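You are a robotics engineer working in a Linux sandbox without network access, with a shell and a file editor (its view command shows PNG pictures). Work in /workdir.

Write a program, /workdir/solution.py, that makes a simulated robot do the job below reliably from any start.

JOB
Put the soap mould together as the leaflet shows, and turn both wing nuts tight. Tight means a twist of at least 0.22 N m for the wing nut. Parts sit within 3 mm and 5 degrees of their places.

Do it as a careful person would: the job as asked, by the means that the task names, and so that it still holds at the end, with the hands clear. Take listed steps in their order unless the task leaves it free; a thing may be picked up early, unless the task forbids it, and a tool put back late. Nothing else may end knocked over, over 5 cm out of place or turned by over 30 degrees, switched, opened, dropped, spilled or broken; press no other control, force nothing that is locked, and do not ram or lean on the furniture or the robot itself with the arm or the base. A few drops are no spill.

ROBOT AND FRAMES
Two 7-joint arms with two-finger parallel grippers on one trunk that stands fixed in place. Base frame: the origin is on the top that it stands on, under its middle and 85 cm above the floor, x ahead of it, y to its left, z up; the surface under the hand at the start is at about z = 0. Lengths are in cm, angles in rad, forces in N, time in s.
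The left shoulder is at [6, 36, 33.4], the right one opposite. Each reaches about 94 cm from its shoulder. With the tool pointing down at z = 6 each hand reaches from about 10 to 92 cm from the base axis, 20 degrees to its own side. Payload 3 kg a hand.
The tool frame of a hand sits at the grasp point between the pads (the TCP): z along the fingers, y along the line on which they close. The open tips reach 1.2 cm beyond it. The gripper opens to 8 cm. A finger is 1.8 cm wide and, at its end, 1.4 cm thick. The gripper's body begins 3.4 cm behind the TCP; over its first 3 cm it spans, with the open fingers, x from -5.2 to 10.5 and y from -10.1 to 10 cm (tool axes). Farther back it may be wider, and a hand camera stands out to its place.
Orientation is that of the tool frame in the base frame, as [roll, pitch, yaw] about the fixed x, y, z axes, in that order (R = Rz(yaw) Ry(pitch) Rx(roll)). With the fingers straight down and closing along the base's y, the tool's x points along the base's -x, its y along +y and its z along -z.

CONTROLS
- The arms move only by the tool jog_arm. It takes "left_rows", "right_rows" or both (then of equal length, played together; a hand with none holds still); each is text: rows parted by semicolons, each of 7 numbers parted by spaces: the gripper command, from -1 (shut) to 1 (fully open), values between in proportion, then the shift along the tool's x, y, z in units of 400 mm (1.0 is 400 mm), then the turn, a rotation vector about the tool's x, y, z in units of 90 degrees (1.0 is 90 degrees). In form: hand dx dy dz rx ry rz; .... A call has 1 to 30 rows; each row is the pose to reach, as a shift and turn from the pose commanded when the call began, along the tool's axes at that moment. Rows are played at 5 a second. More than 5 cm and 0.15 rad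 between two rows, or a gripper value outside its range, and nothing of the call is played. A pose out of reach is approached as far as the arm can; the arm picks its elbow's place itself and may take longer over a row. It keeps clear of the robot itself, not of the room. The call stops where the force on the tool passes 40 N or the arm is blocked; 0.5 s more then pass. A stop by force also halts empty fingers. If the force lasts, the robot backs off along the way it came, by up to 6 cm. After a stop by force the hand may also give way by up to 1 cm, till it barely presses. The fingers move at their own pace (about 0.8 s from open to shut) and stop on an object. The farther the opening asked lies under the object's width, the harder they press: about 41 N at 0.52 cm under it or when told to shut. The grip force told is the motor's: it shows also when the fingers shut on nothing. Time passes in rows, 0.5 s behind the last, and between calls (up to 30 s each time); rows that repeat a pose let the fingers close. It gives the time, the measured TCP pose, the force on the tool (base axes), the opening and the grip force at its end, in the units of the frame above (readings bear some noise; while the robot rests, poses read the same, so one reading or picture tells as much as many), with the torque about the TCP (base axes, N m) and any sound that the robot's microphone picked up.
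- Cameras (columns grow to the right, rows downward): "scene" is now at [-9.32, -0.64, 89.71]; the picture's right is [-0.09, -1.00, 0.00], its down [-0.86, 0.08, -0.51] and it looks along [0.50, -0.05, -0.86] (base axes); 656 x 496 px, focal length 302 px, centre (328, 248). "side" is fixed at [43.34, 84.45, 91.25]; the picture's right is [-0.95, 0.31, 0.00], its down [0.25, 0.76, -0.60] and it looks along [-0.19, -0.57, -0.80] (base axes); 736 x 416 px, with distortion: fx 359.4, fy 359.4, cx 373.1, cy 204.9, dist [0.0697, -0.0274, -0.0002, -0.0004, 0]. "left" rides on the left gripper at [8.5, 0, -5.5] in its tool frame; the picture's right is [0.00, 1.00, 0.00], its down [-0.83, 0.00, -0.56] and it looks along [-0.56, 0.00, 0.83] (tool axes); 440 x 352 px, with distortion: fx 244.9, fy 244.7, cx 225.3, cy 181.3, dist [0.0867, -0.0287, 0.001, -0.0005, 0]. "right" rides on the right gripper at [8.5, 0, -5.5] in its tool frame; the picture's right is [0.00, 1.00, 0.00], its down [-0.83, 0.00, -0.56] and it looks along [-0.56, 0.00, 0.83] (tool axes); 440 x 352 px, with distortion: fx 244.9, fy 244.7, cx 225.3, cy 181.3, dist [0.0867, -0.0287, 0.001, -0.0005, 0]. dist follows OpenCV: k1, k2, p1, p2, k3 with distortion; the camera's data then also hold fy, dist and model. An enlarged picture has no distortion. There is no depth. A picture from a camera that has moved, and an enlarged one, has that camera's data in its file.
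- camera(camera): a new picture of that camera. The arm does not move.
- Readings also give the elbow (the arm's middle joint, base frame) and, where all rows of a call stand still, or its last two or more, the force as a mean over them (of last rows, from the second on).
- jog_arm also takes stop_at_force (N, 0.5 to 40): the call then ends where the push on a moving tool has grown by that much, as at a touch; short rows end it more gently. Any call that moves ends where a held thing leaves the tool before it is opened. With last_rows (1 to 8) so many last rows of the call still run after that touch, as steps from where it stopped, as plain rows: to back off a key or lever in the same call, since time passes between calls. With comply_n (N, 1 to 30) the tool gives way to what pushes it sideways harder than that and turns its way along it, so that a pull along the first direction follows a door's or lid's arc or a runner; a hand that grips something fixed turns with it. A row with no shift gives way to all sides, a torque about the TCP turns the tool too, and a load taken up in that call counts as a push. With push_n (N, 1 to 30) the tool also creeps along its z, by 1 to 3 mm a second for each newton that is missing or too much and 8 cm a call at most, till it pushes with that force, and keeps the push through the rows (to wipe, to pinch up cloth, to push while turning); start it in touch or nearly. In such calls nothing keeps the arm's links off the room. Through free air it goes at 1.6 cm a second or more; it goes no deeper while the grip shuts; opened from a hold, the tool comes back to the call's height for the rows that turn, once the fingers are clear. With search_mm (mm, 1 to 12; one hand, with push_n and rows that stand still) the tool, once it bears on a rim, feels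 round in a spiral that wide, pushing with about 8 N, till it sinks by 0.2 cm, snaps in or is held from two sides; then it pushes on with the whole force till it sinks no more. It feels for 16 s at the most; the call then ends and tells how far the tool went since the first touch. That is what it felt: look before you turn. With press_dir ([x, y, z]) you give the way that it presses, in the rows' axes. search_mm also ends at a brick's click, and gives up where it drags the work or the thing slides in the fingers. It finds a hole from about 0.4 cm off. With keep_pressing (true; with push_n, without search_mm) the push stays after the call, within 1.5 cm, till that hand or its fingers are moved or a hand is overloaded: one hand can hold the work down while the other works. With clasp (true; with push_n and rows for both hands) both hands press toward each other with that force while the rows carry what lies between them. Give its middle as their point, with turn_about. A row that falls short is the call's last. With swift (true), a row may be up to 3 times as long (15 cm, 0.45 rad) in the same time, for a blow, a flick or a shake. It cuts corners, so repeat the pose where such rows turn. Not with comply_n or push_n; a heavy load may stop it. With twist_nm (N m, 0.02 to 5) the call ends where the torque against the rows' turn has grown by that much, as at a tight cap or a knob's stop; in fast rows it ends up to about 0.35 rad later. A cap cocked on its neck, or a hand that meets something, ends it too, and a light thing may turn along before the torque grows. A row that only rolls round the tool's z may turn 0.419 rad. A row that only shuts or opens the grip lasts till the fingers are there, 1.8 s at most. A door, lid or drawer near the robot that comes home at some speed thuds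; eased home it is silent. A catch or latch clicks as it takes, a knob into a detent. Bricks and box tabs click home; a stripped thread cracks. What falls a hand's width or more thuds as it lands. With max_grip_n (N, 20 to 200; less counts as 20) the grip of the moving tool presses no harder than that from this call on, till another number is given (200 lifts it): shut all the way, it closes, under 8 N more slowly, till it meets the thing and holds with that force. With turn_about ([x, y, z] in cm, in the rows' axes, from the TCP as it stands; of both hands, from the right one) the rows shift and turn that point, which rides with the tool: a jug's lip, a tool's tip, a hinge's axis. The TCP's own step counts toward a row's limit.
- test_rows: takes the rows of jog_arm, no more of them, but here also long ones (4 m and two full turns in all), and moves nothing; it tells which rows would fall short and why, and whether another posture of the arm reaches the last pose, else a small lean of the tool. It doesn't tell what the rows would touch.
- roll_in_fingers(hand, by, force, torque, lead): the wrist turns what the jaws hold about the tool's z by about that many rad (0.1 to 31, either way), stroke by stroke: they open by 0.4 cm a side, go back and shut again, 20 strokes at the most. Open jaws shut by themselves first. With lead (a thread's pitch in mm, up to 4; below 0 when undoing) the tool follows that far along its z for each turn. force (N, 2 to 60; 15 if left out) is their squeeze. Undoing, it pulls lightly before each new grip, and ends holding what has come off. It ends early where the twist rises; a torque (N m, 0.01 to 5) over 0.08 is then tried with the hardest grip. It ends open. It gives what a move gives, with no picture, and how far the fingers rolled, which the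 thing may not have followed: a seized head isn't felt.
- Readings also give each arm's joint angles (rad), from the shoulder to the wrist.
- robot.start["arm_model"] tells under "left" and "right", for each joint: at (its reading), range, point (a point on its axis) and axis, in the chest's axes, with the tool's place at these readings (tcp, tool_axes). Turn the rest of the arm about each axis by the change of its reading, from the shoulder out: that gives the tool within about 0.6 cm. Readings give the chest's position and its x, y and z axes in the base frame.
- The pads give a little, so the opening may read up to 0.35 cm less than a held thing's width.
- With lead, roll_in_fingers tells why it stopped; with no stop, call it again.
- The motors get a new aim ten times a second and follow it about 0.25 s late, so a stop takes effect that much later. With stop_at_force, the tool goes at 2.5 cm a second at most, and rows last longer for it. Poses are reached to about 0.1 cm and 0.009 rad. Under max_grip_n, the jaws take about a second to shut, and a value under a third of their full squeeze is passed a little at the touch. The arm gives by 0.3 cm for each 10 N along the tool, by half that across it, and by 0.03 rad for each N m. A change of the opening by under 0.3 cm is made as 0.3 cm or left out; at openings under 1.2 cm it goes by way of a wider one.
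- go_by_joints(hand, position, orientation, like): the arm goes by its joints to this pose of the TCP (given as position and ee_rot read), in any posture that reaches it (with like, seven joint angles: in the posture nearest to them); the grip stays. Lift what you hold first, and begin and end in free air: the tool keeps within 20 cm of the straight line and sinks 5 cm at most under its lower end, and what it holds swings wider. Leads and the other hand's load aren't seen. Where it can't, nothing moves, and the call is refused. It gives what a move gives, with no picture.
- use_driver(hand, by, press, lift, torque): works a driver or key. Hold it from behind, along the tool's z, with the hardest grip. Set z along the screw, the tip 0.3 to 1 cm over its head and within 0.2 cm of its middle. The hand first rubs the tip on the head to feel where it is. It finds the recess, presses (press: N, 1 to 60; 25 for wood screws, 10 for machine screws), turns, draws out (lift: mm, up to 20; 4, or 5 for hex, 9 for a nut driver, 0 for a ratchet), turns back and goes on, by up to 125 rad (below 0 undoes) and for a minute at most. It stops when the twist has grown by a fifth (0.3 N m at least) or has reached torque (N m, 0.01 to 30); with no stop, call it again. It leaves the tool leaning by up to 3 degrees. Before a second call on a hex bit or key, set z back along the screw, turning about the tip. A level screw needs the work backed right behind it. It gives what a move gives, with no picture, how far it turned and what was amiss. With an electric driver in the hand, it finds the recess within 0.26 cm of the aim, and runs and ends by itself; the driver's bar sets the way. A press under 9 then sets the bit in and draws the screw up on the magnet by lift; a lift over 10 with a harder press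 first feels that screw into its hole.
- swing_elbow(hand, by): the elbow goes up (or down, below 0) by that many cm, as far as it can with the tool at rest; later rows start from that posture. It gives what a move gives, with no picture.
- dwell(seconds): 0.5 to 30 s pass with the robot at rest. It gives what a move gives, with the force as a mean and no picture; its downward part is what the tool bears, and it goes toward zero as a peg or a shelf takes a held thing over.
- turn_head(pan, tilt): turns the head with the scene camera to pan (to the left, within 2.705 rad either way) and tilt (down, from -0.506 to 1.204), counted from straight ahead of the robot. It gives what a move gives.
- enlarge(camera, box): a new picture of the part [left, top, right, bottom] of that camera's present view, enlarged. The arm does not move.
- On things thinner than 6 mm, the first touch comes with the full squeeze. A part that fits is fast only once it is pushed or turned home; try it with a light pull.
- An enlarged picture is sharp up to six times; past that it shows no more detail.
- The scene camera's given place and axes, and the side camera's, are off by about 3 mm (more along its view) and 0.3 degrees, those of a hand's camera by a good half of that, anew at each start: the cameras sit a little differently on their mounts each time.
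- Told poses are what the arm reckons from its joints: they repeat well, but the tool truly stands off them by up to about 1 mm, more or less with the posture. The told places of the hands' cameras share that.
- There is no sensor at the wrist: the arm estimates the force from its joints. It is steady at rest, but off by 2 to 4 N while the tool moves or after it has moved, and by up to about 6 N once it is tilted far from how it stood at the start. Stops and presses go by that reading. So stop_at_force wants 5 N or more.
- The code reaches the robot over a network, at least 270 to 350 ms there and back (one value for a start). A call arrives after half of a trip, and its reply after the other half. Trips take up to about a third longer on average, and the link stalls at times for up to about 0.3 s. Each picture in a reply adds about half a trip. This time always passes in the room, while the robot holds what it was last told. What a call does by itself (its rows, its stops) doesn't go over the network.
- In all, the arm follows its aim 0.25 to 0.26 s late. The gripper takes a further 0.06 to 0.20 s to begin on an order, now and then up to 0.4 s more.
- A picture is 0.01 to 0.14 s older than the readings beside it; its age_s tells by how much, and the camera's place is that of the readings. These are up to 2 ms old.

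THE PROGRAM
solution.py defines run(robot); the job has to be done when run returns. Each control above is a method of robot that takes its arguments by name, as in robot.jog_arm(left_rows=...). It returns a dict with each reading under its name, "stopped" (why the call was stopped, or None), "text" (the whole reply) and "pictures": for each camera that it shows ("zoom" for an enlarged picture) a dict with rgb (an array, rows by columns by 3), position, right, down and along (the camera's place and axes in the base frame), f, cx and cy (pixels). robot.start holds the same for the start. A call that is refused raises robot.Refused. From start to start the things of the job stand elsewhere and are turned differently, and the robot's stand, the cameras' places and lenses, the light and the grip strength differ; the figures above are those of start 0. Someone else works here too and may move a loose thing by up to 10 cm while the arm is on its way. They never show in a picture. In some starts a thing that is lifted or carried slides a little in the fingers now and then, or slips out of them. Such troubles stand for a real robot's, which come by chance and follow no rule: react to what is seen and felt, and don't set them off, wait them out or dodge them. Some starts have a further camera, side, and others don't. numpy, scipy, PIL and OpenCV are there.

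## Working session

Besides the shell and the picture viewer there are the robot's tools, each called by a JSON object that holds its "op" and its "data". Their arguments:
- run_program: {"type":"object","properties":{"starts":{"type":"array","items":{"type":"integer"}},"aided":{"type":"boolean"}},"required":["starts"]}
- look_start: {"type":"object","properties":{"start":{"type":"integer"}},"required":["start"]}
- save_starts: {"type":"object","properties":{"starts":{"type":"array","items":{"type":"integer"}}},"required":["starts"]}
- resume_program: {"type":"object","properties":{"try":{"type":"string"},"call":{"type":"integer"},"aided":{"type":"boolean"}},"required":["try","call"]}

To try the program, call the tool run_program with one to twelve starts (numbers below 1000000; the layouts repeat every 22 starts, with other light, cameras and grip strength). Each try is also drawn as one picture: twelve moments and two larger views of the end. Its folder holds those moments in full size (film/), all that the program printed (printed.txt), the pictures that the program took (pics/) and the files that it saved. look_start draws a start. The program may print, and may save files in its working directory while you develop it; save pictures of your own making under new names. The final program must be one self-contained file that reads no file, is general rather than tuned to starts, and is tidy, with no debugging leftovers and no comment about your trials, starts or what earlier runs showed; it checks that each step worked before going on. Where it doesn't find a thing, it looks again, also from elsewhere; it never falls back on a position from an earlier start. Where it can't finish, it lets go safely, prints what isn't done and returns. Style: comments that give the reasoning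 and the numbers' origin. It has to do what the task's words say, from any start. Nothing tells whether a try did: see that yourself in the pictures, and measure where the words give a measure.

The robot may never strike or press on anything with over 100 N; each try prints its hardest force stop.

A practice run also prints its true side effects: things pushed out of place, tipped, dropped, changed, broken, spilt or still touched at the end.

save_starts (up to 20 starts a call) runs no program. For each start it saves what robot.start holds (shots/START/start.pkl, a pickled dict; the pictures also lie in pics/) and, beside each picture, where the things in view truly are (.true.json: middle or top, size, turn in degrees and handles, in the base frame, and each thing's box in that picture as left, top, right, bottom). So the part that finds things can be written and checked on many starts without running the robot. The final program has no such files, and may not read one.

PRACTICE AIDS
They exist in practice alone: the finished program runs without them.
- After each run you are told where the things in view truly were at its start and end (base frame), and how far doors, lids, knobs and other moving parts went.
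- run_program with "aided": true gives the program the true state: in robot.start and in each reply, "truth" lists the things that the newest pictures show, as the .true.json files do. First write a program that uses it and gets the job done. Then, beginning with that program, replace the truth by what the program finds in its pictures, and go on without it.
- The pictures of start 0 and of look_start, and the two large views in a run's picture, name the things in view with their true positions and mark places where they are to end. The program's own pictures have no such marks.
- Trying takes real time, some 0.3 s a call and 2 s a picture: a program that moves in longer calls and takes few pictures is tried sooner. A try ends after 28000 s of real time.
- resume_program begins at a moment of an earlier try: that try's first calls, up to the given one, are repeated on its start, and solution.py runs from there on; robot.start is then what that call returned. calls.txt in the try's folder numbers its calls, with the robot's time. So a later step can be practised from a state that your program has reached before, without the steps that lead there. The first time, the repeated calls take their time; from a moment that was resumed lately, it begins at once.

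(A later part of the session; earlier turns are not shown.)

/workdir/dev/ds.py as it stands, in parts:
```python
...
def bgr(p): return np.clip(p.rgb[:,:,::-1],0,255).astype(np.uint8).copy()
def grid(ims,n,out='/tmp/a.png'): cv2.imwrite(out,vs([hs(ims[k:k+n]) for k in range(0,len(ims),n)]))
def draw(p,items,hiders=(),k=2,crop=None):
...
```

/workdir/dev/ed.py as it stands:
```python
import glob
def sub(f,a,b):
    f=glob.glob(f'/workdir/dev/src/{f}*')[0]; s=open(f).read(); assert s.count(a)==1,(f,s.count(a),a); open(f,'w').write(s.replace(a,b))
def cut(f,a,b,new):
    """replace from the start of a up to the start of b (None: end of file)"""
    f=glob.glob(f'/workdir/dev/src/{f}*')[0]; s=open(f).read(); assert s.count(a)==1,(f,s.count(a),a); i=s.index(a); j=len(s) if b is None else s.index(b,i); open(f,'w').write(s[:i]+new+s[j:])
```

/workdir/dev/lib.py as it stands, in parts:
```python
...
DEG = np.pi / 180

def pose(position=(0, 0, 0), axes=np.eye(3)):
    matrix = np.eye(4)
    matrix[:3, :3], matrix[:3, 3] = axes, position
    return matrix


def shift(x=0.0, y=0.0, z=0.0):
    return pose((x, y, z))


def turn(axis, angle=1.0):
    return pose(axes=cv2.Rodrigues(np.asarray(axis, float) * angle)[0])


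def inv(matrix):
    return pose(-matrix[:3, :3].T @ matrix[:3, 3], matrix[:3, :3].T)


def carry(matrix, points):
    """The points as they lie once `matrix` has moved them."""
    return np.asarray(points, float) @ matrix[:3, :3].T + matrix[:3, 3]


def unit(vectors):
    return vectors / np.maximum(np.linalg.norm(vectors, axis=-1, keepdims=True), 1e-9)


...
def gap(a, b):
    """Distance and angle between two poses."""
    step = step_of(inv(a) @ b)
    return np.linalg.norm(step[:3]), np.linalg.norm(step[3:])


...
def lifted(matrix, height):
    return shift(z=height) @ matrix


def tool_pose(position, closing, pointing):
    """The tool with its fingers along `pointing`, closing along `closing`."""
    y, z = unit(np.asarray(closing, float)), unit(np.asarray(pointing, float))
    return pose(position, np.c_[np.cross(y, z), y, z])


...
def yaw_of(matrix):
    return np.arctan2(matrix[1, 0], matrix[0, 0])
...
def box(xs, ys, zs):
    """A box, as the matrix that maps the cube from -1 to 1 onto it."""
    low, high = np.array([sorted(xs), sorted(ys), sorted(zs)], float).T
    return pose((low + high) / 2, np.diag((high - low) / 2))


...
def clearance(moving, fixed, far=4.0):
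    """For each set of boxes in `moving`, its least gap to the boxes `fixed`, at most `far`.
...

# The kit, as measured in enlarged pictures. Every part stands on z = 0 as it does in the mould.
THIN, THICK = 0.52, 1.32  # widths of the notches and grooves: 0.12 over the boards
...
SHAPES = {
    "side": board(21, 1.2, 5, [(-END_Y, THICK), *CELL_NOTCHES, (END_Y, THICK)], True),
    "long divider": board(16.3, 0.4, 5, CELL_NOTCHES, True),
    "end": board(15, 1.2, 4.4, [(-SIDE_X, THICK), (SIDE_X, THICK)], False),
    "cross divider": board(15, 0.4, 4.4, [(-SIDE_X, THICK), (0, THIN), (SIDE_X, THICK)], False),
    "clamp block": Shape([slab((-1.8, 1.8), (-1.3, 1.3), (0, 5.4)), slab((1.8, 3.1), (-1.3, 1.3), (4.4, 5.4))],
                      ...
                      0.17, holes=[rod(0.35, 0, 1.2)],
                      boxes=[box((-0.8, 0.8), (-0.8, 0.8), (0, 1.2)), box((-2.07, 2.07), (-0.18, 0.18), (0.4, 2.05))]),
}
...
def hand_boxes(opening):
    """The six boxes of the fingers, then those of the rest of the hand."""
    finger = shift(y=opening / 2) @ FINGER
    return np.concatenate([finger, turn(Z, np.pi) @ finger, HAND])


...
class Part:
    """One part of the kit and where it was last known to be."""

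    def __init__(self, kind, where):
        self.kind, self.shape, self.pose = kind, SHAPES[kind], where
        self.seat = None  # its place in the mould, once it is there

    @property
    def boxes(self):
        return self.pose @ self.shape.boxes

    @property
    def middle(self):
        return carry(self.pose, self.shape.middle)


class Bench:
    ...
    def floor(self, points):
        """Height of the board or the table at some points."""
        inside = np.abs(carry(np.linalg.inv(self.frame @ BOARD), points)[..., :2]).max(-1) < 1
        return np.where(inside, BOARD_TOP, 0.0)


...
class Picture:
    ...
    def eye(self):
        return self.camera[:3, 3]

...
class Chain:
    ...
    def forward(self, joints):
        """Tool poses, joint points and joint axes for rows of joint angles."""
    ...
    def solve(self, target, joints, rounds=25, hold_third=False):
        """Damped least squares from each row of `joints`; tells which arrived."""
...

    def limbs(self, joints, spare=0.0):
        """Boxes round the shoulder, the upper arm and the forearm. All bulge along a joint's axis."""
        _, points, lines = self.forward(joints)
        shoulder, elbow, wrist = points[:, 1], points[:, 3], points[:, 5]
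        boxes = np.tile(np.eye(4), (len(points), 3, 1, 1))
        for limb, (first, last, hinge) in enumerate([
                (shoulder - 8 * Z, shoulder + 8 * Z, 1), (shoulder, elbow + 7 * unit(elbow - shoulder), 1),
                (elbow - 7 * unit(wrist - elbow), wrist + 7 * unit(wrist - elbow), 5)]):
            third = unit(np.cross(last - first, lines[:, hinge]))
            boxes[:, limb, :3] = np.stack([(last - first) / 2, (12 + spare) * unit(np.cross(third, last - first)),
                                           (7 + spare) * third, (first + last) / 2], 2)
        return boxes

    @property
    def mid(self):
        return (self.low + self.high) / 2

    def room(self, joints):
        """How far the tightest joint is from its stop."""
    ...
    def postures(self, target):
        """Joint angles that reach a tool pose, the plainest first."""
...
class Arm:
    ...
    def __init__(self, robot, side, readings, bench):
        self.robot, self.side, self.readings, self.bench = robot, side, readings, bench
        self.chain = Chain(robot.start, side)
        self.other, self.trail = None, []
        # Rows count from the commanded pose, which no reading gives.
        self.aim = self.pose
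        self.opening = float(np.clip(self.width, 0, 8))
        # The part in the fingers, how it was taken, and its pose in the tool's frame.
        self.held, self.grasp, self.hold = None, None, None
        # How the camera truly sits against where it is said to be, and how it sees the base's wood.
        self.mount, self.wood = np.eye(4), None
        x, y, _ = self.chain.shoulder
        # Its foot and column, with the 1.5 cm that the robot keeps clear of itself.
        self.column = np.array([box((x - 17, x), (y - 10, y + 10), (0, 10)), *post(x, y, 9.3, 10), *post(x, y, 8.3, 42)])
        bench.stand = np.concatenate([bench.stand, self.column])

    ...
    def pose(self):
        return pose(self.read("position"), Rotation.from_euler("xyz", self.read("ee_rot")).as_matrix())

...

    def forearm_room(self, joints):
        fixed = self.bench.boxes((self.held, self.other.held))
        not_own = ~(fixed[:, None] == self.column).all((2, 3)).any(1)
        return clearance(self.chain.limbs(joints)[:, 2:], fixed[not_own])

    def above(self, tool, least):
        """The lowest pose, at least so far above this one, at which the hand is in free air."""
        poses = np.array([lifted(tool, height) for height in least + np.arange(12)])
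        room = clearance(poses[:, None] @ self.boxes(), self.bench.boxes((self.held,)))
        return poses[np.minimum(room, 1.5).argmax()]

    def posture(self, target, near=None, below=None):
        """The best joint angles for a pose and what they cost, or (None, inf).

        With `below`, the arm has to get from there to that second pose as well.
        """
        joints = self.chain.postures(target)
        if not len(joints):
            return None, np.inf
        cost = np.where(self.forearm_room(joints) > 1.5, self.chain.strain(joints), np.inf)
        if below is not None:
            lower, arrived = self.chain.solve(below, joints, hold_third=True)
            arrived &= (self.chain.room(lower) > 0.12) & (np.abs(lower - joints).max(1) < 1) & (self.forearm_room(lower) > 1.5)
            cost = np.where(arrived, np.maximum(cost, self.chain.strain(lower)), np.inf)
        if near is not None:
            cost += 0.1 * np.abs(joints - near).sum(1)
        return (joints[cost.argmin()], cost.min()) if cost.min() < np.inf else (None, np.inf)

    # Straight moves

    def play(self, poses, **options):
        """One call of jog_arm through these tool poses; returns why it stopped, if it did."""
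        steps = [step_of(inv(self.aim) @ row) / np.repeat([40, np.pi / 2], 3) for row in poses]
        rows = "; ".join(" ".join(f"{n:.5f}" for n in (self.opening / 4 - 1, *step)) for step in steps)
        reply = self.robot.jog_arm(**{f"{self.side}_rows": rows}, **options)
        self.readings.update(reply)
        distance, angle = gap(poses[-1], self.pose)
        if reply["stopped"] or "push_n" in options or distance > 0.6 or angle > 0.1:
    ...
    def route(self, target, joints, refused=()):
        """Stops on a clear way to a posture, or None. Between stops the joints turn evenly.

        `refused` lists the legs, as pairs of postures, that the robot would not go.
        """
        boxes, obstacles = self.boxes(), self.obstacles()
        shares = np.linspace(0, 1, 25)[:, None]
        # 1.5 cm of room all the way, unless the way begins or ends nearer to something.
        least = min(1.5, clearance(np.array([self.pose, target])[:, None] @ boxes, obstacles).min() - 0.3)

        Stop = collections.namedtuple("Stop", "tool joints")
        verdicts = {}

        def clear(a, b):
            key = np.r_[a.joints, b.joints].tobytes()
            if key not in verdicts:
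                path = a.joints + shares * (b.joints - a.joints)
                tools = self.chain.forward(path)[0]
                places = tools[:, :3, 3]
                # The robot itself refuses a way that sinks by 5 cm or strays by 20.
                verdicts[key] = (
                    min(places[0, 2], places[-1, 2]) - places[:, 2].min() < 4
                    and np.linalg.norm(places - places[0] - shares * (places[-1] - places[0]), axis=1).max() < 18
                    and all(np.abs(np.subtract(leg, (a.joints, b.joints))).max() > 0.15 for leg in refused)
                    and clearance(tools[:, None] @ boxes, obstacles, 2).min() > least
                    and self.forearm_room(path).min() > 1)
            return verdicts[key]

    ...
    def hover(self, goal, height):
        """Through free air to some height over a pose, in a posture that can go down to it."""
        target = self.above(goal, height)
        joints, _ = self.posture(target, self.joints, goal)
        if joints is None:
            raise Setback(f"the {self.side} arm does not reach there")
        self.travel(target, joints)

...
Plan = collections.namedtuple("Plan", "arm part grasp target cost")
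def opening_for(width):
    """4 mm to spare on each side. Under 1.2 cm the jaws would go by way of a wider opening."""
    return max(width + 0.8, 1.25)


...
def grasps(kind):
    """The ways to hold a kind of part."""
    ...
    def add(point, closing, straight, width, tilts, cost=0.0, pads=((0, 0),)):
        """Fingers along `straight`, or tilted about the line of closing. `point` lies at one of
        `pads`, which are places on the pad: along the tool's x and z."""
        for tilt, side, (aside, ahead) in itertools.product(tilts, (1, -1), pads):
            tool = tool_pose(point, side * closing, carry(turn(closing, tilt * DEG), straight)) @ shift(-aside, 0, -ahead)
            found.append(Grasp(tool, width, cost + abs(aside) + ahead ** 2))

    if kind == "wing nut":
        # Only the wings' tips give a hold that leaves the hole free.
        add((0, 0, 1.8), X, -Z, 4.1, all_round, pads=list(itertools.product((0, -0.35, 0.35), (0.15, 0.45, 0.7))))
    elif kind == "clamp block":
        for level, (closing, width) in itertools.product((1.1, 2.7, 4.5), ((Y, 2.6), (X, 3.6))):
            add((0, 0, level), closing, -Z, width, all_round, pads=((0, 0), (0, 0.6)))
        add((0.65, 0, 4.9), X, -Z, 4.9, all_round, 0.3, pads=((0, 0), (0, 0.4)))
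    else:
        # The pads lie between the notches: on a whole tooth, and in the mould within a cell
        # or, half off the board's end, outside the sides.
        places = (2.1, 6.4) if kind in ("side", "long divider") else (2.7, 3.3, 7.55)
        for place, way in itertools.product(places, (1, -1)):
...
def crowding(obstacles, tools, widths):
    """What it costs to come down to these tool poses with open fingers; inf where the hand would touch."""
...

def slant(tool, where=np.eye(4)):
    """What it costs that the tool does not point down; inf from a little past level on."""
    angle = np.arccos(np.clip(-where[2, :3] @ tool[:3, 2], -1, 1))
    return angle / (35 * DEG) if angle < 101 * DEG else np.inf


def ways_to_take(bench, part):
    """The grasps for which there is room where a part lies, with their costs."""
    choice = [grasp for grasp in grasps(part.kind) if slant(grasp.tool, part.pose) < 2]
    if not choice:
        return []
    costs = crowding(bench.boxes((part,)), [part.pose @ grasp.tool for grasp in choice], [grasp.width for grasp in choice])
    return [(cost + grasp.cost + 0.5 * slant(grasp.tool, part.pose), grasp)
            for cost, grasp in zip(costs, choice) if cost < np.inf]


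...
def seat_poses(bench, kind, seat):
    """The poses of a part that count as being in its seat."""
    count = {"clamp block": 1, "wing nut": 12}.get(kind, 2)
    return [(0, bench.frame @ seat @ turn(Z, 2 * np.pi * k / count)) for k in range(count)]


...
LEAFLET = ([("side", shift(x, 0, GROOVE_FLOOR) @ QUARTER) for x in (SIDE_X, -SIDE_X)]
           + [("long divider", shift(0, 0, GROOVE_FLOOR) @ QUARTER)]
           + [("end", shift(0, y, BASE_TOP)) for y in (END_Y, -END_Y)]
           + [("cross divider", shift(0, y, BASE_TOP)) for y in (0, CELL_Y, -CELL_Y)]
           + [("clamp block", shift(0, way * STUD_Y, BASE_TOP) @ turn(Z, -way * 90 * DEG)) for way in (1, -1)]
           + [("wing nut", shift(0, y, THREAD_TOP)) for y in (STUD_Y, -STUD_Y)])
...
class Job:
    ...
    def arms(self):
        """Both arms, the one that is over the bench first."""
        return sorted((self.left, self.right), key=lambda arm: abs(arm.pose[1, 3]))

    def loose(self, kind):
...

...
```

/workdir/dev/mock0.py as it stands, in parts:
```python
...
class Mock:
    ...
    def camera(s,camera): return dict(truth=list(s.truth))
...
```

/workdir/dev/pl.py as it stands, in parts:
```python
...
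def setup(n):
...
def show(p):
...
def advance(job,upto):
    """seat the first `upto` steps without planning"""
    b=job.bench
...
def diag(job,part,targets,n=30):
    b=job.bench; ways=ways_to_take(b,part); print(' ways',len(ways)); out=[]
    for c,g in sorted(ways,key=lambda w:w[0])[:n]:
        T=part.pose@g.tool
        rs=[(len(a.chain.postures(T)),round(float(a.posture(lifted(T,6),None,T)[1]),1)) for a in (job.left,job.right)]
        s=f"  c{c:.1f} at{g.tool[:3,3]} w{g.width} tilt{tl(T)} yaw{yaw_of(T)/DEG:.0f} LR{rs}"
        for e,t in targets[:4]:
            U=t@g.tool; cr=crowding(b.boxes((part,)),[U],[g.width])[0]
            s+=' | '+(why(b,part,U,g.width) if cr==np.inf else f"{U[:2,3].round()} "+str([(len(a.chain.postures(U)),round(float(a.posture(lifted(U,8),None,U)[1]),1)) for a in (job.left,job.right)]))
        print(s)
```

```bash
cd /workdir && cat > /tmp/t.py <<'E'
from pl import *
job,b=setup(0); st=job.left.robot.start
ims=[]
for cam in('scene','side'):
    p=st['pictures'][cam]; C=pose(p['position'],np.c_[p['right'],p['down'],p['along']]); k=2
    im=cv2.resize(np.ascontiguousarray(p['rgb'][:,:,::-1]),None,fx=k,fy=k,interpolation=cv2.INTER_CUBIC)
    def px(P):
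        l=carry(inv(C),P); u=l[:,:2]/l[:,2:]
        if 'dist' in p and p['dist'] is not None:
            r=(u**2).sum(1,keepdims=True); u=u*(1+p['dist'][0]*r+p['dist'][1]*r*r)
        return (p['f']*u+(p['cx'],p['cy']))*k
    for a in job.arms:
        _,pts,ln=a.chain.forward(a.joints); pts,ln=pts[0],ln[0]
        if cam=='scene': print(a.side,a.chain.sense,pts[3:].round(1).tolist(),ln[3:].round(2).tolist(),a.pose[:3,3])
        w,e,h=pts[5],pts[3],ln[5]
        for c,col in((w,(0,0,255)),(e,(0,255,0)),(pts[6],(255,0,0))):
            for s in(-10,-5,0,5,10,13):
                if col[0] and s: continue
                u=px(np.array([c+s*h]))[0]; cv2.circle(im,tuple(np.int32(u)),3,col,-1); cv2.putText(im,str(s),tuple(np.int32(u+4)),0,.4,col)
    ims.append(im)
cv2.imwrite('/tmp/a.png',vs([ims[0][:600],ims[1][:560,:1312]]))
E
dev/py /tmp/t.py
```

```text
left -1.0 [[12.2, 33.9, 65.4], [47.8, 23.0, 52.9], [47.8, 23.0, 52.9], [56.2, 20.4, 42.1]] [[0.3, 0.96, 0.0], [-0.82, 0.25, 0.51], [0.29, 0.96, 0.0], [0.0, -0.0, 1.0]] [56.23 20.45 32.16]
right 1.0 [[11.0, -34.3, 65.6], [44.3, -25.3, 46.9], [44.3, -25.3, 46.9], [52.8, -23.1, 36.2]] [[-0.27, 0.96, -0.01], [0.73, 0.2, -0.65], [-0.26, 0.97, -0.0], [0.0, -0.0, -1.0]] [ 52.84 -23.07  26.19]
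```

View /tmp/a.png

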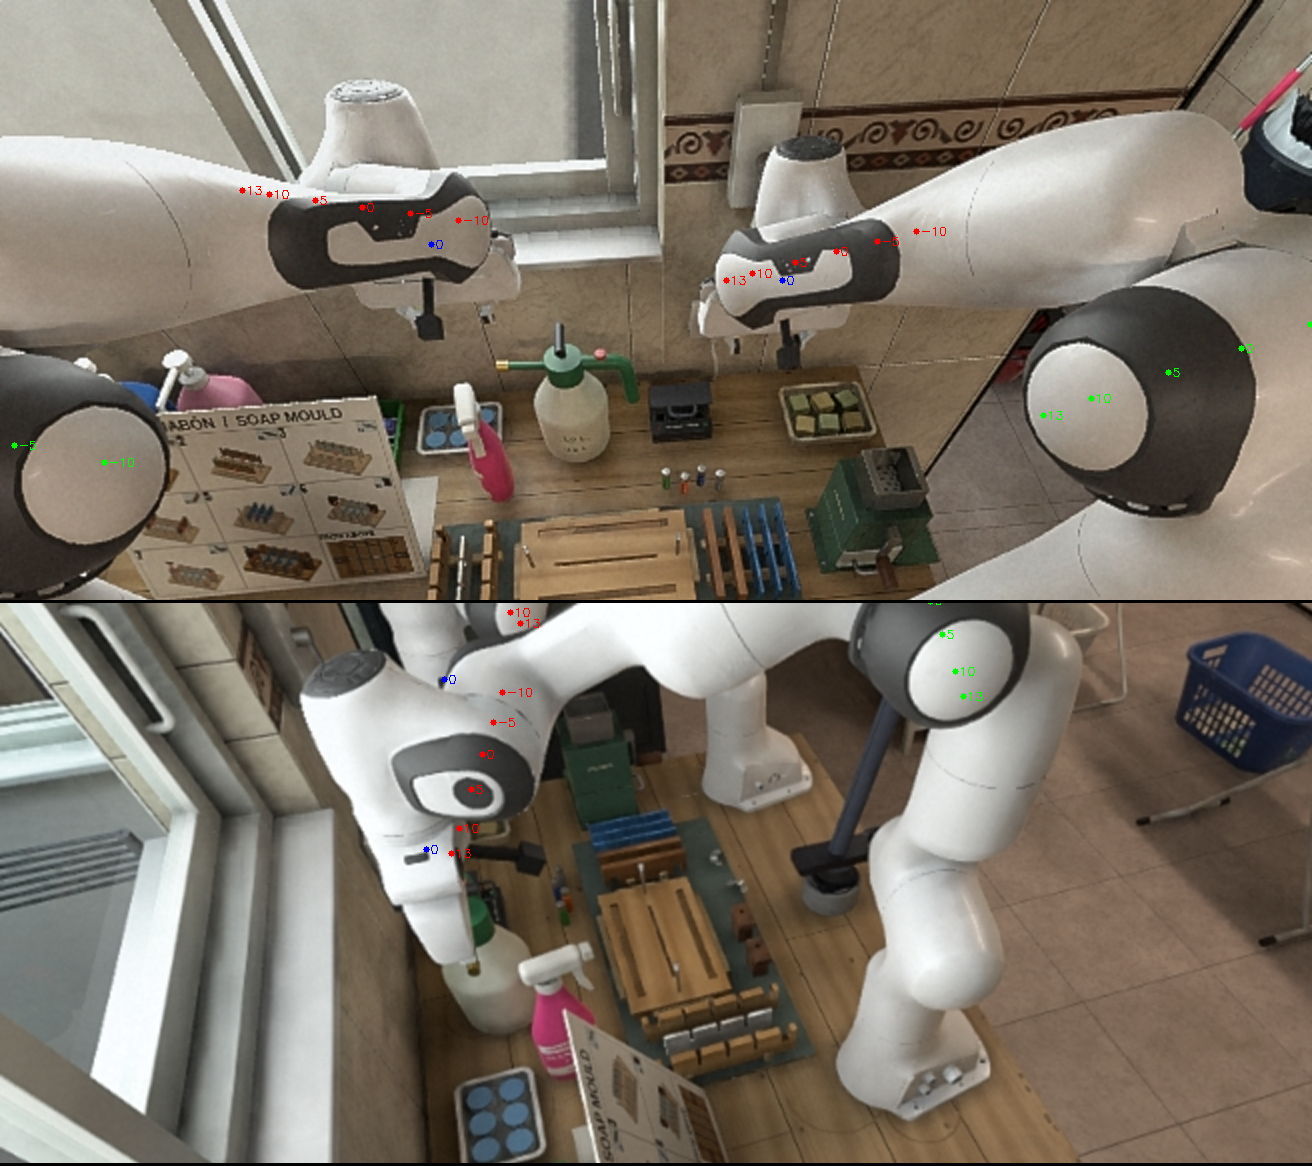

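```bash
cd /workdir && cat > /tmp/edit.py <<'E'
from ed import *
cut('40','    def limbs(','    @property\n    def mid','''    def limbs(self, joints, spare=0.0):
        """Boxes round the shoulder, the upper arm, the forearm and the bow in which that holds the wrist."""
        _, points, lines = self.forward(joints)
        shoulder, elbow, wrist = points[:, 1], points[:, 3], points[:, 5]
        along, inward = unit(wrist - elbow), self.sense * lines[:, 5]
        boxes = np.tile(np.eye(4), (len(points), 4, 1, 1))
        # Each runs between two points and has half a width along a joint's axis, and half a thickness.
        for limb, (first, last, hinge, width, thickness) in enumerate([
                (shoulder - 8 * Z, shoulder + 8 * Z, lines[:, 1], 12, 7),
                (shoulder, elbow + 7 * unit(elbow - shoulder), lines[:, 1], 12, 7),
                (elbow - 7 * along, wrist + 5.5 * along, inward, 6, 6),
                (wrist - 22 * along + 8 * inward, wrist + 4.5 * along + 8 * inward, inward, 4.5, 4.5)]):
            third = unit(np.cross(last - first, hinge))
            boxes[:, limb, :3] = np.stack([(last - first) / 2, (width + spare) * unit(np.cross(third, last - first)),
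                                           (thickness + spare) * third, (first + last) / 2], 2)
        return boxes

''')
cut('50','    def forearm_room','    def above','''    def forearm_room(self, joints):
        """The gap between the forearm and the bench's things, or the other arm's column."""
        fixed = self.bench.boxes((self.held, self.other.held))
        not_own = ~(fixed[:, None] == self.column).all((2, 3)).any(1)
        return clearance(self.chain.limbs(joints)[:, 2:], fixed[not_own])

''')
cut('50','        cost = np.where(self.forearm_room(joints)','        if near is not None','''
        def strain(joints):
            room = self.forearm_room(joints)
            return np.where(room > 0.2, self.chain.strain(joints) + 0.5 * np.maximum(0, 2 - room), np.inf)

        cost = strain(joints)
        if below is not None:
            lower, arrived = self.chain.solve(below, joints, hold_third=True)
            arrived &= (self.chain.room(lower) > 0.12) & (np.abs(lower - joints).max(1) < 1)
            cost = np.where(arrived, np.maximum(cost, strain(lower)), np.inf)
''')
sub('50','''obstacles).min() - 0.3)
''','''obstacles).min() - 0.3)
        least_forearm = min(1.5, self.forearm_room(np.array([self.joints, joints])).min() - 0.2)
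''')
sub('50','self.forearm_room(path).min() > 1)','self.forearm_room(path).min() > least_forearm)')
E
PYTHONPATH=dev python /tmp/edit.py; cat > /tmp/t.py <<'E'
from pl import *
for n,k in((2,6),(12,7),(16,6)):
    job,b=setup(n); advance(job,k); kind,seat=LEAFLET[k]
    for p in job.loose(kind)[:2]:
        print(n,p.middle); diag(job,p,seat_poses(b,kind,seat),2)
job,b=setup(12); advance(job,7); p=job.loose('cross divider')[0]; T=p.pose@ways_to_take(b,p)[0][1].tool
for h in(0,6):
  J=job.left.chain.postures(lifted(T,h)); print(np.c_[J,job.left.forearm_room(J)])
E
dev/py /tmp/t.py | cut -c1-200
```

```text
2 [ 35.34 -17.63   3.36]
 ways 8
  c2.7 at[-7.55  0.    4.05] w0.4 tilt0 yaw0 LR[(5, 0.1), (0, inf)] | [29. 12.] [(2, inf), (5, 0.0)] | [44. 12.] [(5, 0.4), (5, 0.0)]
  c2.7 at[-7.55  0.    4.05] w0.4 tilt0 yaw-180 LR[(5, 0.1), (0, inf)] | [29. 12.] [(2, inf), (5, 0.0)] | f2:0.15@[6, 0, 5] b8:-0.40@[29, 10, 13]
2 [ 35.34 -20.33   3.36]
 ways 8
  c3.7 at[-7.55  0.    4.05] w0.4 tilt0 yaw-180 LR[(5, 0.0), (0, inf)] | [29. 12.] [(2, inf), (5, 0.0)] | f2:0.15@[6, 0, 5] b8:-0.40@[29, 10, 13]
  c3.7 at[-7.55  0.    4.05] w0.4 tilt0 yaw0 LR[(5, 0.0), (0, inf)] | [29. 12.] [(2, inf), (5, 0.0)] | [44. 12.] [(5, 0.4), (5, 0.0)]
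12 [ 30.43 -30.24   3.4 ]
 ways 2
  c3.0 at[-7.55  0.    4.05] w0.4 tilt0 yaw0 LR[(5, 0.5), (0, inf)] | [24. -6.] [(5, 0.4), (5, 1.5)] | [39. -6.] [(5, 0.0), (5, 0.4)]
  c3.3 at[-7.55  0.    4.35] w0.4 tilt0 yaw0 LR[(5, 0.5), (0, inf)] | [24. -6.] [(5, 0.4), (5, 1.5)] | [39. -6.] [(5, 0.0), (5, 0.4)]
16 [ 29.96 -22.51   3.36]
 ways 8
  c2.7 at[-7.55  0.    4.05] w0.4 tilt0 yaw-0 LR[(5, 0.1), (0, inf)] | [24.  8.] [(5, inf), (5, 0.4)] | [39.  8.] [(5, 0.5), (5, 0.0)]
  c2.7 at[-7.55  0.    4.05] w0.4 tilt0 yaw180 LR[(5, 0.1), (0, inf)] | [24.  8.] [(6, inf), (5, 0.4)] | f2:0.15@[6, 0, 5] b8:-0.40@[29, 10, 13]
16 [ 29.95 -25.21   3.36]
 ways 4
  c3.3 at[-7.55  0.    4.05] w0.4 tilt0 yaw180 LR[(5, 0.1), (0, inf)] | [24.  8.] [(6, inf), (5, 0.4)] | f2:0.15@[6, 0, 5] b8:-0.40@[29, 10, 13]
  c3.3 at[-7.55  0.    4.05] w0.4 tilt0 yaw-0 LR[(5, 0.1), (0, inf)] | [24.  8.] [(5, inf), (5, 0.4)] | [39.  8.] [(5, 0.5), (5, 0.0)]
[[  1.32   0.79   0.     1.64  -0.     0.71  -1.82  -1.77]
 [  1.67   0.85  -0.4    1.62   0.44   0.76  -2.07  -3.86]
 [  0.97   0.85   0.4    1.62  -0.44   0.76  -1.57   0.75]
 [  2.04   1.09  -0.9    1.57   0.99   0.98  -2.33 -10.74]
 [  0.61   1.09   0.9    1.57  -0.99   0.98  -1.31   2.74]]
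[[ 1.32  0.68  0.    1.66 -0.    0.8  -1.82 -1.72]
 [ 1.66  0.73 -0.4   1.65  0.36  0.84 -2.03 -3.49]
 [ 0.98  0.73  0.4   1.65 -0.36  0.84 -1.61  0.36]
 [ 2.04  0.95 -0.9   1.61  0.85  1.01 -2.28 -9.32]
 [ 0.61  0.95  0.9   1.61 -0.85  1.01 -1.36  2.38]]
```

```bash
cd /workdir && cat > /tmp/edit.py <<'E'
from ed import *
sub('20','''boxes=[box((-0.8, 0.8), (-0.8, 0.8), (0, 1.2)), box((-2.07, 2.07), (-0.18, 0.18), (0.4, 2.05))]),''',
'''boxes=[box((-0.8, 0.8), (-0.8, 0.8), (0, 1.2)), box((-1.9, 1.9), (-0.16, 0.16), (0.4, 1.5))]
                      + [box((way * 1.15, way * 2.07), (-0.16, 0.16), (0.7, 2.07)) for way in (1, -1)]),''')
sub('60','''        # Only the wings' tips give a hold that leaves the hole free.
        add((0, 0, 1.8), X, -Z, 4.1, all_round, pads=list(itertools.product((0, -0.35, 0.35), (0.15, 0.45, 0.7))))
''','''        # The wings' tips give a hold that leaves the hole free, however the nut lies.
        add((0, 0, 1.8), X, -Z, 4.1, all_round, pads=list(itertools.product((0, -0.35, 0.35), (0.15, 0.45, 0.7))))
        # With one finger under the hub and one between the wings, a lying nut can be taken out of a corner.
        add((0, 0, 0.73), Z, Y, 1.46, all_round, 1, pads=((0, 0.5), (0, 0.8), (0, 1.05)))
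''')
cut('60','def ways_to_take',None,'''def ways_to_hold(bench, part, where):
    """The grasps for which there is room with a part at some pose, the cheapest first, with their costs."""
    choice = [grasp for grasp in grasps(part.kind) if slant(grasp.tool, where) < 2]
    if not choice:
        return []
    costs = crowding(bench.boxes((part,)), [where @ grasp.tool for grasp in choice], [grasp.width for grasp in choice])
    costs += [grasp.cost + 0.5 * slant(grasp.tool, where) for grasp in choice]
    return [(costs[k], choice[k]) for k in costs.argsort() if costs[k] < np.inf]


def cheapest(plans):
    return min(filter(None, plans), key=lambda plan: plan.cost, default=None)


def plan_move(arms, part, targets, steepest=2):
    """The easiest way for one arm to take a part to one of `targets`, pairs of cost and pose; or None."""
    bench, ways = arms[0].bench, ways_to_hold(arms[0].bench, part, part.pose)
    if not ways or not targets:
        return None
    obstacles, reaches = bench.boxes((part,)), {}
    tools, poses = np.array([grasp.tool for _, grasp in ways]), np.array([where for _, where in targets])
    slants = slant(tools[:, None], poses)
    costs = np.where(slants < steepest, slants, np.inf) + np.add.outer([way[0] for way in ways], [each[0] for each in targets])
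    pairs = np.transpose(np.unravel_index(costs.argsort(axis=None)[:np.isfinite(costs).sum()], costs.shape))
    best, tried = Plan(None, part, None, None, np.inf), 0
    for first in range(0, len(pairs), 300):
        way, target = pairs[first:first + 300].T
        if costs[way[0], target[0]] > best.cost or tried > 150:
            break
        batch = costs[way, target] + crowding(obstacles, poses[target] @ tools[way], [ways[k][1].width for k in way])
        for k, arm in itertools.product(batch.argsort()[:40], arms):
            grasp, where = ways[way[k]][1], poses[target[k]]
            cost = batch[k] + 0.5 * (arm is not arms[0])  # changing arms takes two long moves
            if cost + 0.3 < best.cost:
                if (arm, way[k]) not in reaches:
                    reaches[arm, way[k]] = arm.approach(part.pose @ grasp.tool)
                joints, strain = reaches[arm, way[k]]
                if cost + strain < best.cost:
                    tried += 1
                    best = cheapest([best, Plan(arm, part, grasp, where, cost + strain + arm.approach(where @ grasp.tool, joints)[1])])
    return best if best.arm else None


def seat_poses(bench, kind, seat):
    """The poses of a part that count as being in its seat."""
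    count = {"clamp block": 1, "wing nut": 12}.get(kind, 2)
    return [(0, bench.frame @ seat @ turn(Z, 2 * np.pi * k / count)) for k in range(count)]


def plan_fit(arms, part, seat):
    """Straight into the seat. The hand stays within 35 degrees of upright, so its camera sees the way in."""
    return plan_move(arms, part, seat_poses(arms[0].bench, part.kind, seat), steepest=1)


def resting_poses(bench, part, standing):
    """Costs and poses for a block or a nut on a level, free spot between the robot and the base."""
    spots = carry(bench.frame, list(itertools.product((-23, -20, -13), range(-27, 16, 3), [0])))
    spots[:, 2] = bench.floor(spots)
    pads = np.array([box((x - 2.5, x + 2.5), (y - 2.5, y + 2.5), (1.5, 5)) for x, y, _ in spots])
    room = np.minimum(clearance(pads[:, None], bench.stand[1:], 12) - 4, clearance(
        pads[:, None], np.concatenate([other.boxes for other in bench.parts if other is not part]), 8))
    costs = 0.02 * np.linalg.norm(spots - part.middle, axis=1) + 0.3 * (8 - room)
    if part.kind == "wing nut":
        # Let go up to 30 degrees off upright, it rocks onto its foot: it topples only from 43 on.
        leans = [((lean / 20) ** 2, turn(X, lean * DEG)) for lean in (range(-30, 31, 10) if standing else (90, -90))]
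    else:
        leans = [(0, np.eye(4))] if standing else [(0, turn(axis, 90 * DEG)) for axis in (X, -X, -Y)]
    poses, least = [], min(extra for extra, _ in leans)
    for k, yaw, (extra, lean) in itertools.product(costs.argsort()[:8], np.arange(12) * 30 * DEG, leans):
        turned = turn(Z, yaw) @ lean @ pose(-part.shape.middle)
        poses.append((costs[k] + extra - least, pose(spots[k] - carry(turned, part.shape.corners)[:, 2].min() * Z) @ turned))
    return poses


def settled(part, where):
    """The pose in which a part comes to rest when it is let go on the floor."""
    if where[2, 2] < 0.8:
        return where
    return shift(*where[:2, 3], carry(where, part.shape.corners)[:, 2].min()) @ turn(Z, yaw_of(where))


def plan_detour(arms, part, seat, stops):
    """The first move of a way into the seat on which the part is set down so many times, last of all standing."""
    targets = resting_poses(arms[0].bench, part, standing=stops == 1)
    for _ in range(8):
        plan = plan_move(arms, part, targets)
        if plan is None:
            return None
        now, part.pose = part.pose, settled(part, plan.target)
        onward = plan_fit(arms, part, seat) if stops == 1 else plan_detour(arms, part, seat, stops - 1)
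        part.pose = now
        if onward:
            return plan._replace(cost=plan.cost + onward.cost)
        targets = [(cost, where) for cost, where in targets
                   if gap(where, plan.target)[0] > 7 or abs(where[:3, 0] @ plan.target[:3, 0]) < 0.9]
    return None


def meetings(giver, given, taken):
    """Poses in the air for a part that two hands hold by these grasps, each wrist on its own side."""
    wrists = np.array([carry(grasp.tool, -20 * Z) for grasp in (given, taken)])
    middle = (given.tool[:3, 3] + taken.tool[:3, 3]) / 2
    leftward = unit(wrists[0] - wrists[1]) * np.sign(giver.chain.shoulder[1])
    upward = np.cross(np.cross(leftward, wrists.mean(0) - middle + (0.1, 0.2, 0.3)), leftward)
    return [shift(x, 0, z) @ turn(Z, yaw * DEG) @ turn(Y, lean * DEG) @ inv(tool_pose(middle, leftward, upward))
            for lean, (x, z), yaw in itertools.product((0, -30), ((33, 26), (38, 36)), (0, 25, -25))]


def plan_handover(arms, part, seat):
    """Two plans for a board: one arm takes it and holds it out, the other takes it on into the seat. Or None."""
    bench = arms[0].bench

    def within_reach(arm, where):
        ways = ((cost + arm.approach(where @ grasp.tool)[1], grasp) for cost, grasp in ways_to_hold(bench, part, where))
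        return [Plan(arm, part, grasp, where, cost)
                for cost, grasp in itertools.islice((way for way in ways if way[0] < np.inf), 30)]

    pairs = [pair for giver, taker in (arms, arms[::-1]) for pair in itertools.product(
        within_reach(giver, part.pose),
        [plan for _, where in seat_poses(bench, part.kind, seat) for plan in within_reach(taker, where)])]
    for give, receive in sorted(pairs, key=lambda pair: pair[0].cost + pair[1].cost):
        # Each hand comes or goes along its fingers, and the robot keeps 2 cm between them.
        hands = [plan.grasp.tool @ np.array([shift(z=-back) for back in (0, 3, 6)])[:, None]
                 @ hand_boxes(opening_for(plan.grasp.width) + 1) for plan in (give, receive)]
        if min(clearance(hands[0], hands[1][0]).min(), clearance(hands[1], hands[0][0]).min()) < 2.2:
            continue
        for meeting in meetings(give.arm, give.grasp, receive.grasp):
            arms_there, strain = [], 0
            for plan, hand in zip((give, receive), hands):
                tool = meeting @ plan.grasp.tool
                joints, cost = plan.arm.posture(tool, None, tool @ shift(z=-6))
                strain += cost + 9 * (clearance(meeting @ hand, bench.boxes((part,))).min() < 2)
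                if strain > 2:
                    break
                arms_there.append(np.concatenate([plan.arm.chain.limbs(joints)[0], meeting @ hand[0]]))
            else:
                if clearance(*arms_there) > 2.2:
                    return give._replace(target=meeting), receive
    return None
''')
cut('60','def slant(','def ways_to_hold','''def slant(tool, where):
    """How far a tool in a part's frame is from pointing down, in units of 35 degrees: the tilt of its camera."""
    return np.arccos(np.clip(-(where[..., 2, :3] * tool[..., :3, 2]).sum(-1), -1, 1)) / (35 * DEG)


''')
sub('50','''    # Straight moves
''','''    def approach(self, goal, near=None):
        """The same for coming down to a pose. Where that went wrong before, it costs more."""
        joints, cost = self.posture(lifted(goal, 7), near, goal)
        return joints, cost + sum(2 for failed in self.mishaps if np.less(gap(failed, goal), (4, 0.4)).all())

    # Straight moves
''')
sub('50','''        self.other, self.trail = None, []
''','''        self.other = None
        # The stops it has come by, the pose it last made for, and those at which something went wrong.
        self.trail, self.errand, self.mishaps = [], None, []
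''')
sub('50','''        target = self.above(goal, height)
''','''        target, self.errand = self.above(goal, height), goal
''')
E
PYTHONPATH=dev python /tmp/edit.py; sed -i 's/ways_to_take(b,part)/ways_to_hold(b,part,part.pose)/' dev/pl.py; cat > dev/p1.py <<'E'
from pl import *
def step(job,kind,seat):
    b=job.bench; parts=job.loose(kind)
    p=cheapest(plan_fit(job.arms,q,seat) for q in parts)
    if p: return 'fit',p
    if SHAPES[kind].size>10:
        for q in parts:
            h=plan_handover(job.arms,q,seat)
            if h: print('     give',show(h[0])); return 'hand',h[1]
    else:
        for stops in(1,2):
            p=cheapest(plan_detour(job.arms,q,seat,stops) for q in parts)
            if p: return f'via{stops}',p
    return 'NONE',None
if __name__=='__main__':
  for n in map(int,sys.argv[1:]):
    job,b=setup(n)
    print('==',n)
    for kind,seat in LEAFLET:
      for _ in range(4):
        if not job.loose(kind): break
        t0=time.time(); how,p=step(job,kind,seat)
        if how!='fit' or p.cost>6 or kind=='wing nut': print('  ',kind,how,show(p),round(time.time()-t0,1),flush=True)
        if p is None: break
        p.part.pose=p.target if how[:3]!='via' else settled(p.part,p.target)
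        if how[:3]!='via': p.part.seat=seat; break
E
dev/py -c pass; (PYTHONPATH=dev python dev/p1.py 0 1 2 3 5 6 > /tmp/o1 2>&1 &  PYTHONPATH=dev python dev/p1.py 7 9 12 13 15 16 18 > /tmp/o2 2>&1; wait); cat /tmp/o1 /tmp/o2 | cut -c1-110
```

```text
Traceback (most recent call last):
  File "/workdir/dev/p1.py", line 1, in <module>
    from pl import *
  File "/workdir/dev/pl.py", line 1, in <module>
    from ds import *
  File "/workdir/dev/ds.py", line 3, in <module>
    from lib import *
  File "/workdir/dev/lib.py", line 7, in <module>
    import cv2
ModuleNotFoundError: No module named 'cv2'
Traceback (most recent call last):
  File "/workdir/dev/p1.py", line 1, in <module>
    from pl import *
  File "/workdir/dev/pl.py", line 1, in <module>
    from ds import *
  File "/workdir/dev/ds.py", line 3, in <module>
    from lib import *
  File "/workdir/dev/lib.py", line 7, in <module>
    import cv2
ModuleNotFoundError: No module named 'cv2'
```

```bash
cd /workdir && cat > dev/par <<'E'
#!/bin/bash
# par script.py "args1" "args2": two processes side by side
cat /workdir/dev/src/*.py > /workdir/dev/lib.py
export PYTHONPATH=/workdir/dev:$PYTHONPATH OMP_NUM_THREADS=1 OPENBLAS_NUM_THREADS=1
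python $1 $2 > /tmp/o1 2>&1 & python $1 $3 > /tmp/o2 2>&1; wait; cat /tmp/o1 /tmp/o2
E
chmod +x dev/par; time dev/par dev/p1.py "0 1 2 3 5 6" "7 9 12 13 15 16 18" | cut -c1-110
```

```text
== 0
   wing nut via2 l c15.4 s0.0 w4.1 tilt 0->0 up0.00 at [ 19. -16.] 11.8
   wing nut via1 l c11.7 s0.0 w4.1 tilt -20->50 up0.94 at [ 19. -20.] 4.4
   wing nut fit l c3.1 s0.0 w4.1 tilt 10->10 up1.00 at [32. 15.] 2.0
   wing nut via2 r c22.9 s0.0 w4.1 tilt 21->20 up0.00 at [19. -5.] 3.2
   wing nut via1 l c12.7 s0.0 w4.1 tilt -20->40 up0.87 at [ 19. -12.] 1.6
   wing nut fit l c2.8 s0.0 w4.1 tilt 30->30 up1.00 at [32. -8.] 0.1
== 1
   wing nut via1 l c10.9 s0.0 w4.1 tilt -28->40 up0.94 at [ 23. -20.] 1.3
   wing nut fit l c3.3 s0.0 w4.1 tilt 30->30 up1.00 at [37. 10.] 0.6
   wing nut NONE NONE 0.2
== 2
   cross divider fit l c6.1 s-7.5 w0.4 tilt 0->0 up1.00 at [37. 12.] 0.3
   clamp block via1 l c7.5 s0.7 w4.9 tilt -10->-10 up1.00 at [16. -7.] 2.7
   wing nut via1 l c11.2 s0.0 w4.1 tilt 19->-40 up0.87 at [ 24. -13.] 4.5
   wing nut fit l c2.3 s0.0 w4.1 tilt 0->0 up1.00 at [37. 20.] 3.2
   wing nut via2 l c12.3 s0.2 w1.46 tilt 10->10 up0.00 at [ 24. -14.] 4.0
   wing nut via1 l c8.4 s0.0 w4.1 tilt -20->50 up0.94 at [ 24. -16.] 3.8
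   wing nut fit l c1.1 s0.0 w4.1 tilt 0->0 up1.00 at [37. -3.] 0.4
== 3
   clamp block NONE NONE 6.6
   wing nut via1 l c9.0 s0.0 w4.1 tilt 30->-30 up0.87 at [ 24. -18.] 2.2
   wing nut fit l c1.5 s0.0 w4.1 tilt 0->0 up1.00 at [37. 15.] 1.3
   wing nut via2 l c11.0 s0.0 w4.1 tilt -2->0 up0.00 at [ 24. -20.] 1.5
   wing nut via1 l c7.7 s0.0 w4.1 tilt -20->40 up0.87 at [ 23. -21.] 1.2
   wing nut fit l c0.4 s0.0 w4.1 tilt 0->0 up1.00 at [37. -8.] 0.3
== 5
   wing nut via2 l c13.1 s-0.2 w1.46 tilt 10->10 up0.00 at [ 24. -15.] 3.3
   wing nut via1 l c8.7 s0.0 w4.1 tilt 30->-30 up0.87 at [ 24. -17.] 1.8
   wing nut fit l c1.1 s0.0 w4.1 tilt 0->0 up1.00 at [37. 10.] 0.6
   wing nut NONE NONE 0.2
== 6
   cross divider fit l c6.1 s-7.5 w0.4 tilt 0->0 up1.00 at [37. 13.] 0.3
   clamp block NONE NONE 0.1
   wing nut via2 r c16.0 s0.2 w1.46 tilt 10->10 up0.00 at [16. 14.] 17.7
   wing nut via1 r c10.2 s0.0 w4.1 tilt -20->40 up0.87 at [17. 14.] 1.5
   wing nut fit r c1.0 s0.0 w4.1 tilt 0->0 up1.00 at [37. 20.] 0.5
   wing nut via2 l c17.4 s0.2 w1.46 tilt 6->-10 up0.00 at [25. -7.] 2.7
   wing nut via1 l c10.5 s0.0 w4.1 tilt -10->50 up0.87 at [24. -7.] 1.7
   wing nut fit l c1.1 s0.0 w4.1 tilt 0->0 up1.00 at [37. -3.] 0.5
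== 7
   clamp block NONE NONE 5.1
   wing nut fit l c1.3 s0.0 w4.1 tilt 9->10 up1.00 at [37. 10.] 0.7
   wing nut via2 l c13.9 s0.2 w1.46 tilt 10->10 up0.00 at [ 25. -17.] 3.1
   wing nut via1 l c9.0 s0.0 w4.1 tilt 30->-30 up0.87 at [ 24. -17.] 1.3
   wing nut fit l c0.3 s0.0 w4.1 tilt 0->0 up1.00 at [ 37. -13.] 0.2
== 9
   wing nut via2 l c15.8 s0.0 w4.1 tilt -2->0 up0.00 at [ 24. -22.] 4.4
   wing nut via1 l c10.5 s0.0 w4.1 tilt -10->50 up0.87 at [ 24. -22.] 1.8
   wing nut fit l c1.0 s0.0 w4.1 tilt 0->0 up1.00 at [37. 10.] 0.6
   wing nut NONE NONE 0.1
== 12
   wing nut via1 l c13.0 s0.0 w4.1 tilt -18->40 up0.87 at [ 12. -17.] 2.7
   wing nut fit l c2.9 s0.0 w4.1 tilt 30->30 up1.00 at [32. 10.] 1.3
   wing nut NONE NONE 9.8
== 13
   wing nut via2 l c16.4 s0.0 w4.1 tilt 0->0 up0.00 at [ 23. -34.] 9.7
   wing nut via1 l c11.1 s0.0 w4.1 tilt -10->50 up0.87 at [ 24. -33.] 1.6
   wing nut fit l c2.0 s0.0 w4.1 tilt -10->-10 up1.00 at [37.  5.] 0.9
   wing nut via2 l c20.8 s0.1 w1.46 tilt 11->10 up0.00 at [ 18. -13.] 6.9
   wing nut via1 l c14.6 s0.0 w4.1 tilt -10->50 up0.87 at [17. -4.] 1.3
   wing nut fit l c2.9 s0.0 w4.1 tilt 0->0 up1.00 at [ 37. -18.] 0.4
== 15
   wing nut via2 l c18.0 s-0.0 w1.46 tilt 0->0 up0.00 at [ 19. -11.] 3.7
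   wing nut via1 l c12.5 s0.0 w4.1 tilt -20->40 up0.87 at [ 19. -12.] 2.0
   wing nut fit l c3.5 s0.0 w4.1 tilt 30->30 up1.00 at [32. 14.] 0.5
   wing nut NONE NONE 0.2
== 16
   cross divider fit l c6.2 s-7.5 w0.4 tilt 0->0 up1.00 at [31.  8.] 0.3
   wing nut NONE NONE 0.1
   wing nut NONE NONE 0.1
== 18
   end NONE NONE 1.6
   wing nut fit l c1.6 s0.0 w4.1 tilt 0->0 up1.00 at [37. 15.] 1.9
   wing nut fit l c1.1 s0.0 w4.1 tilt 10->10 up1.00 at [37. -8.] 0.4
real	1m46.796s
user	3m9.931s
sys	0m0.715s
```

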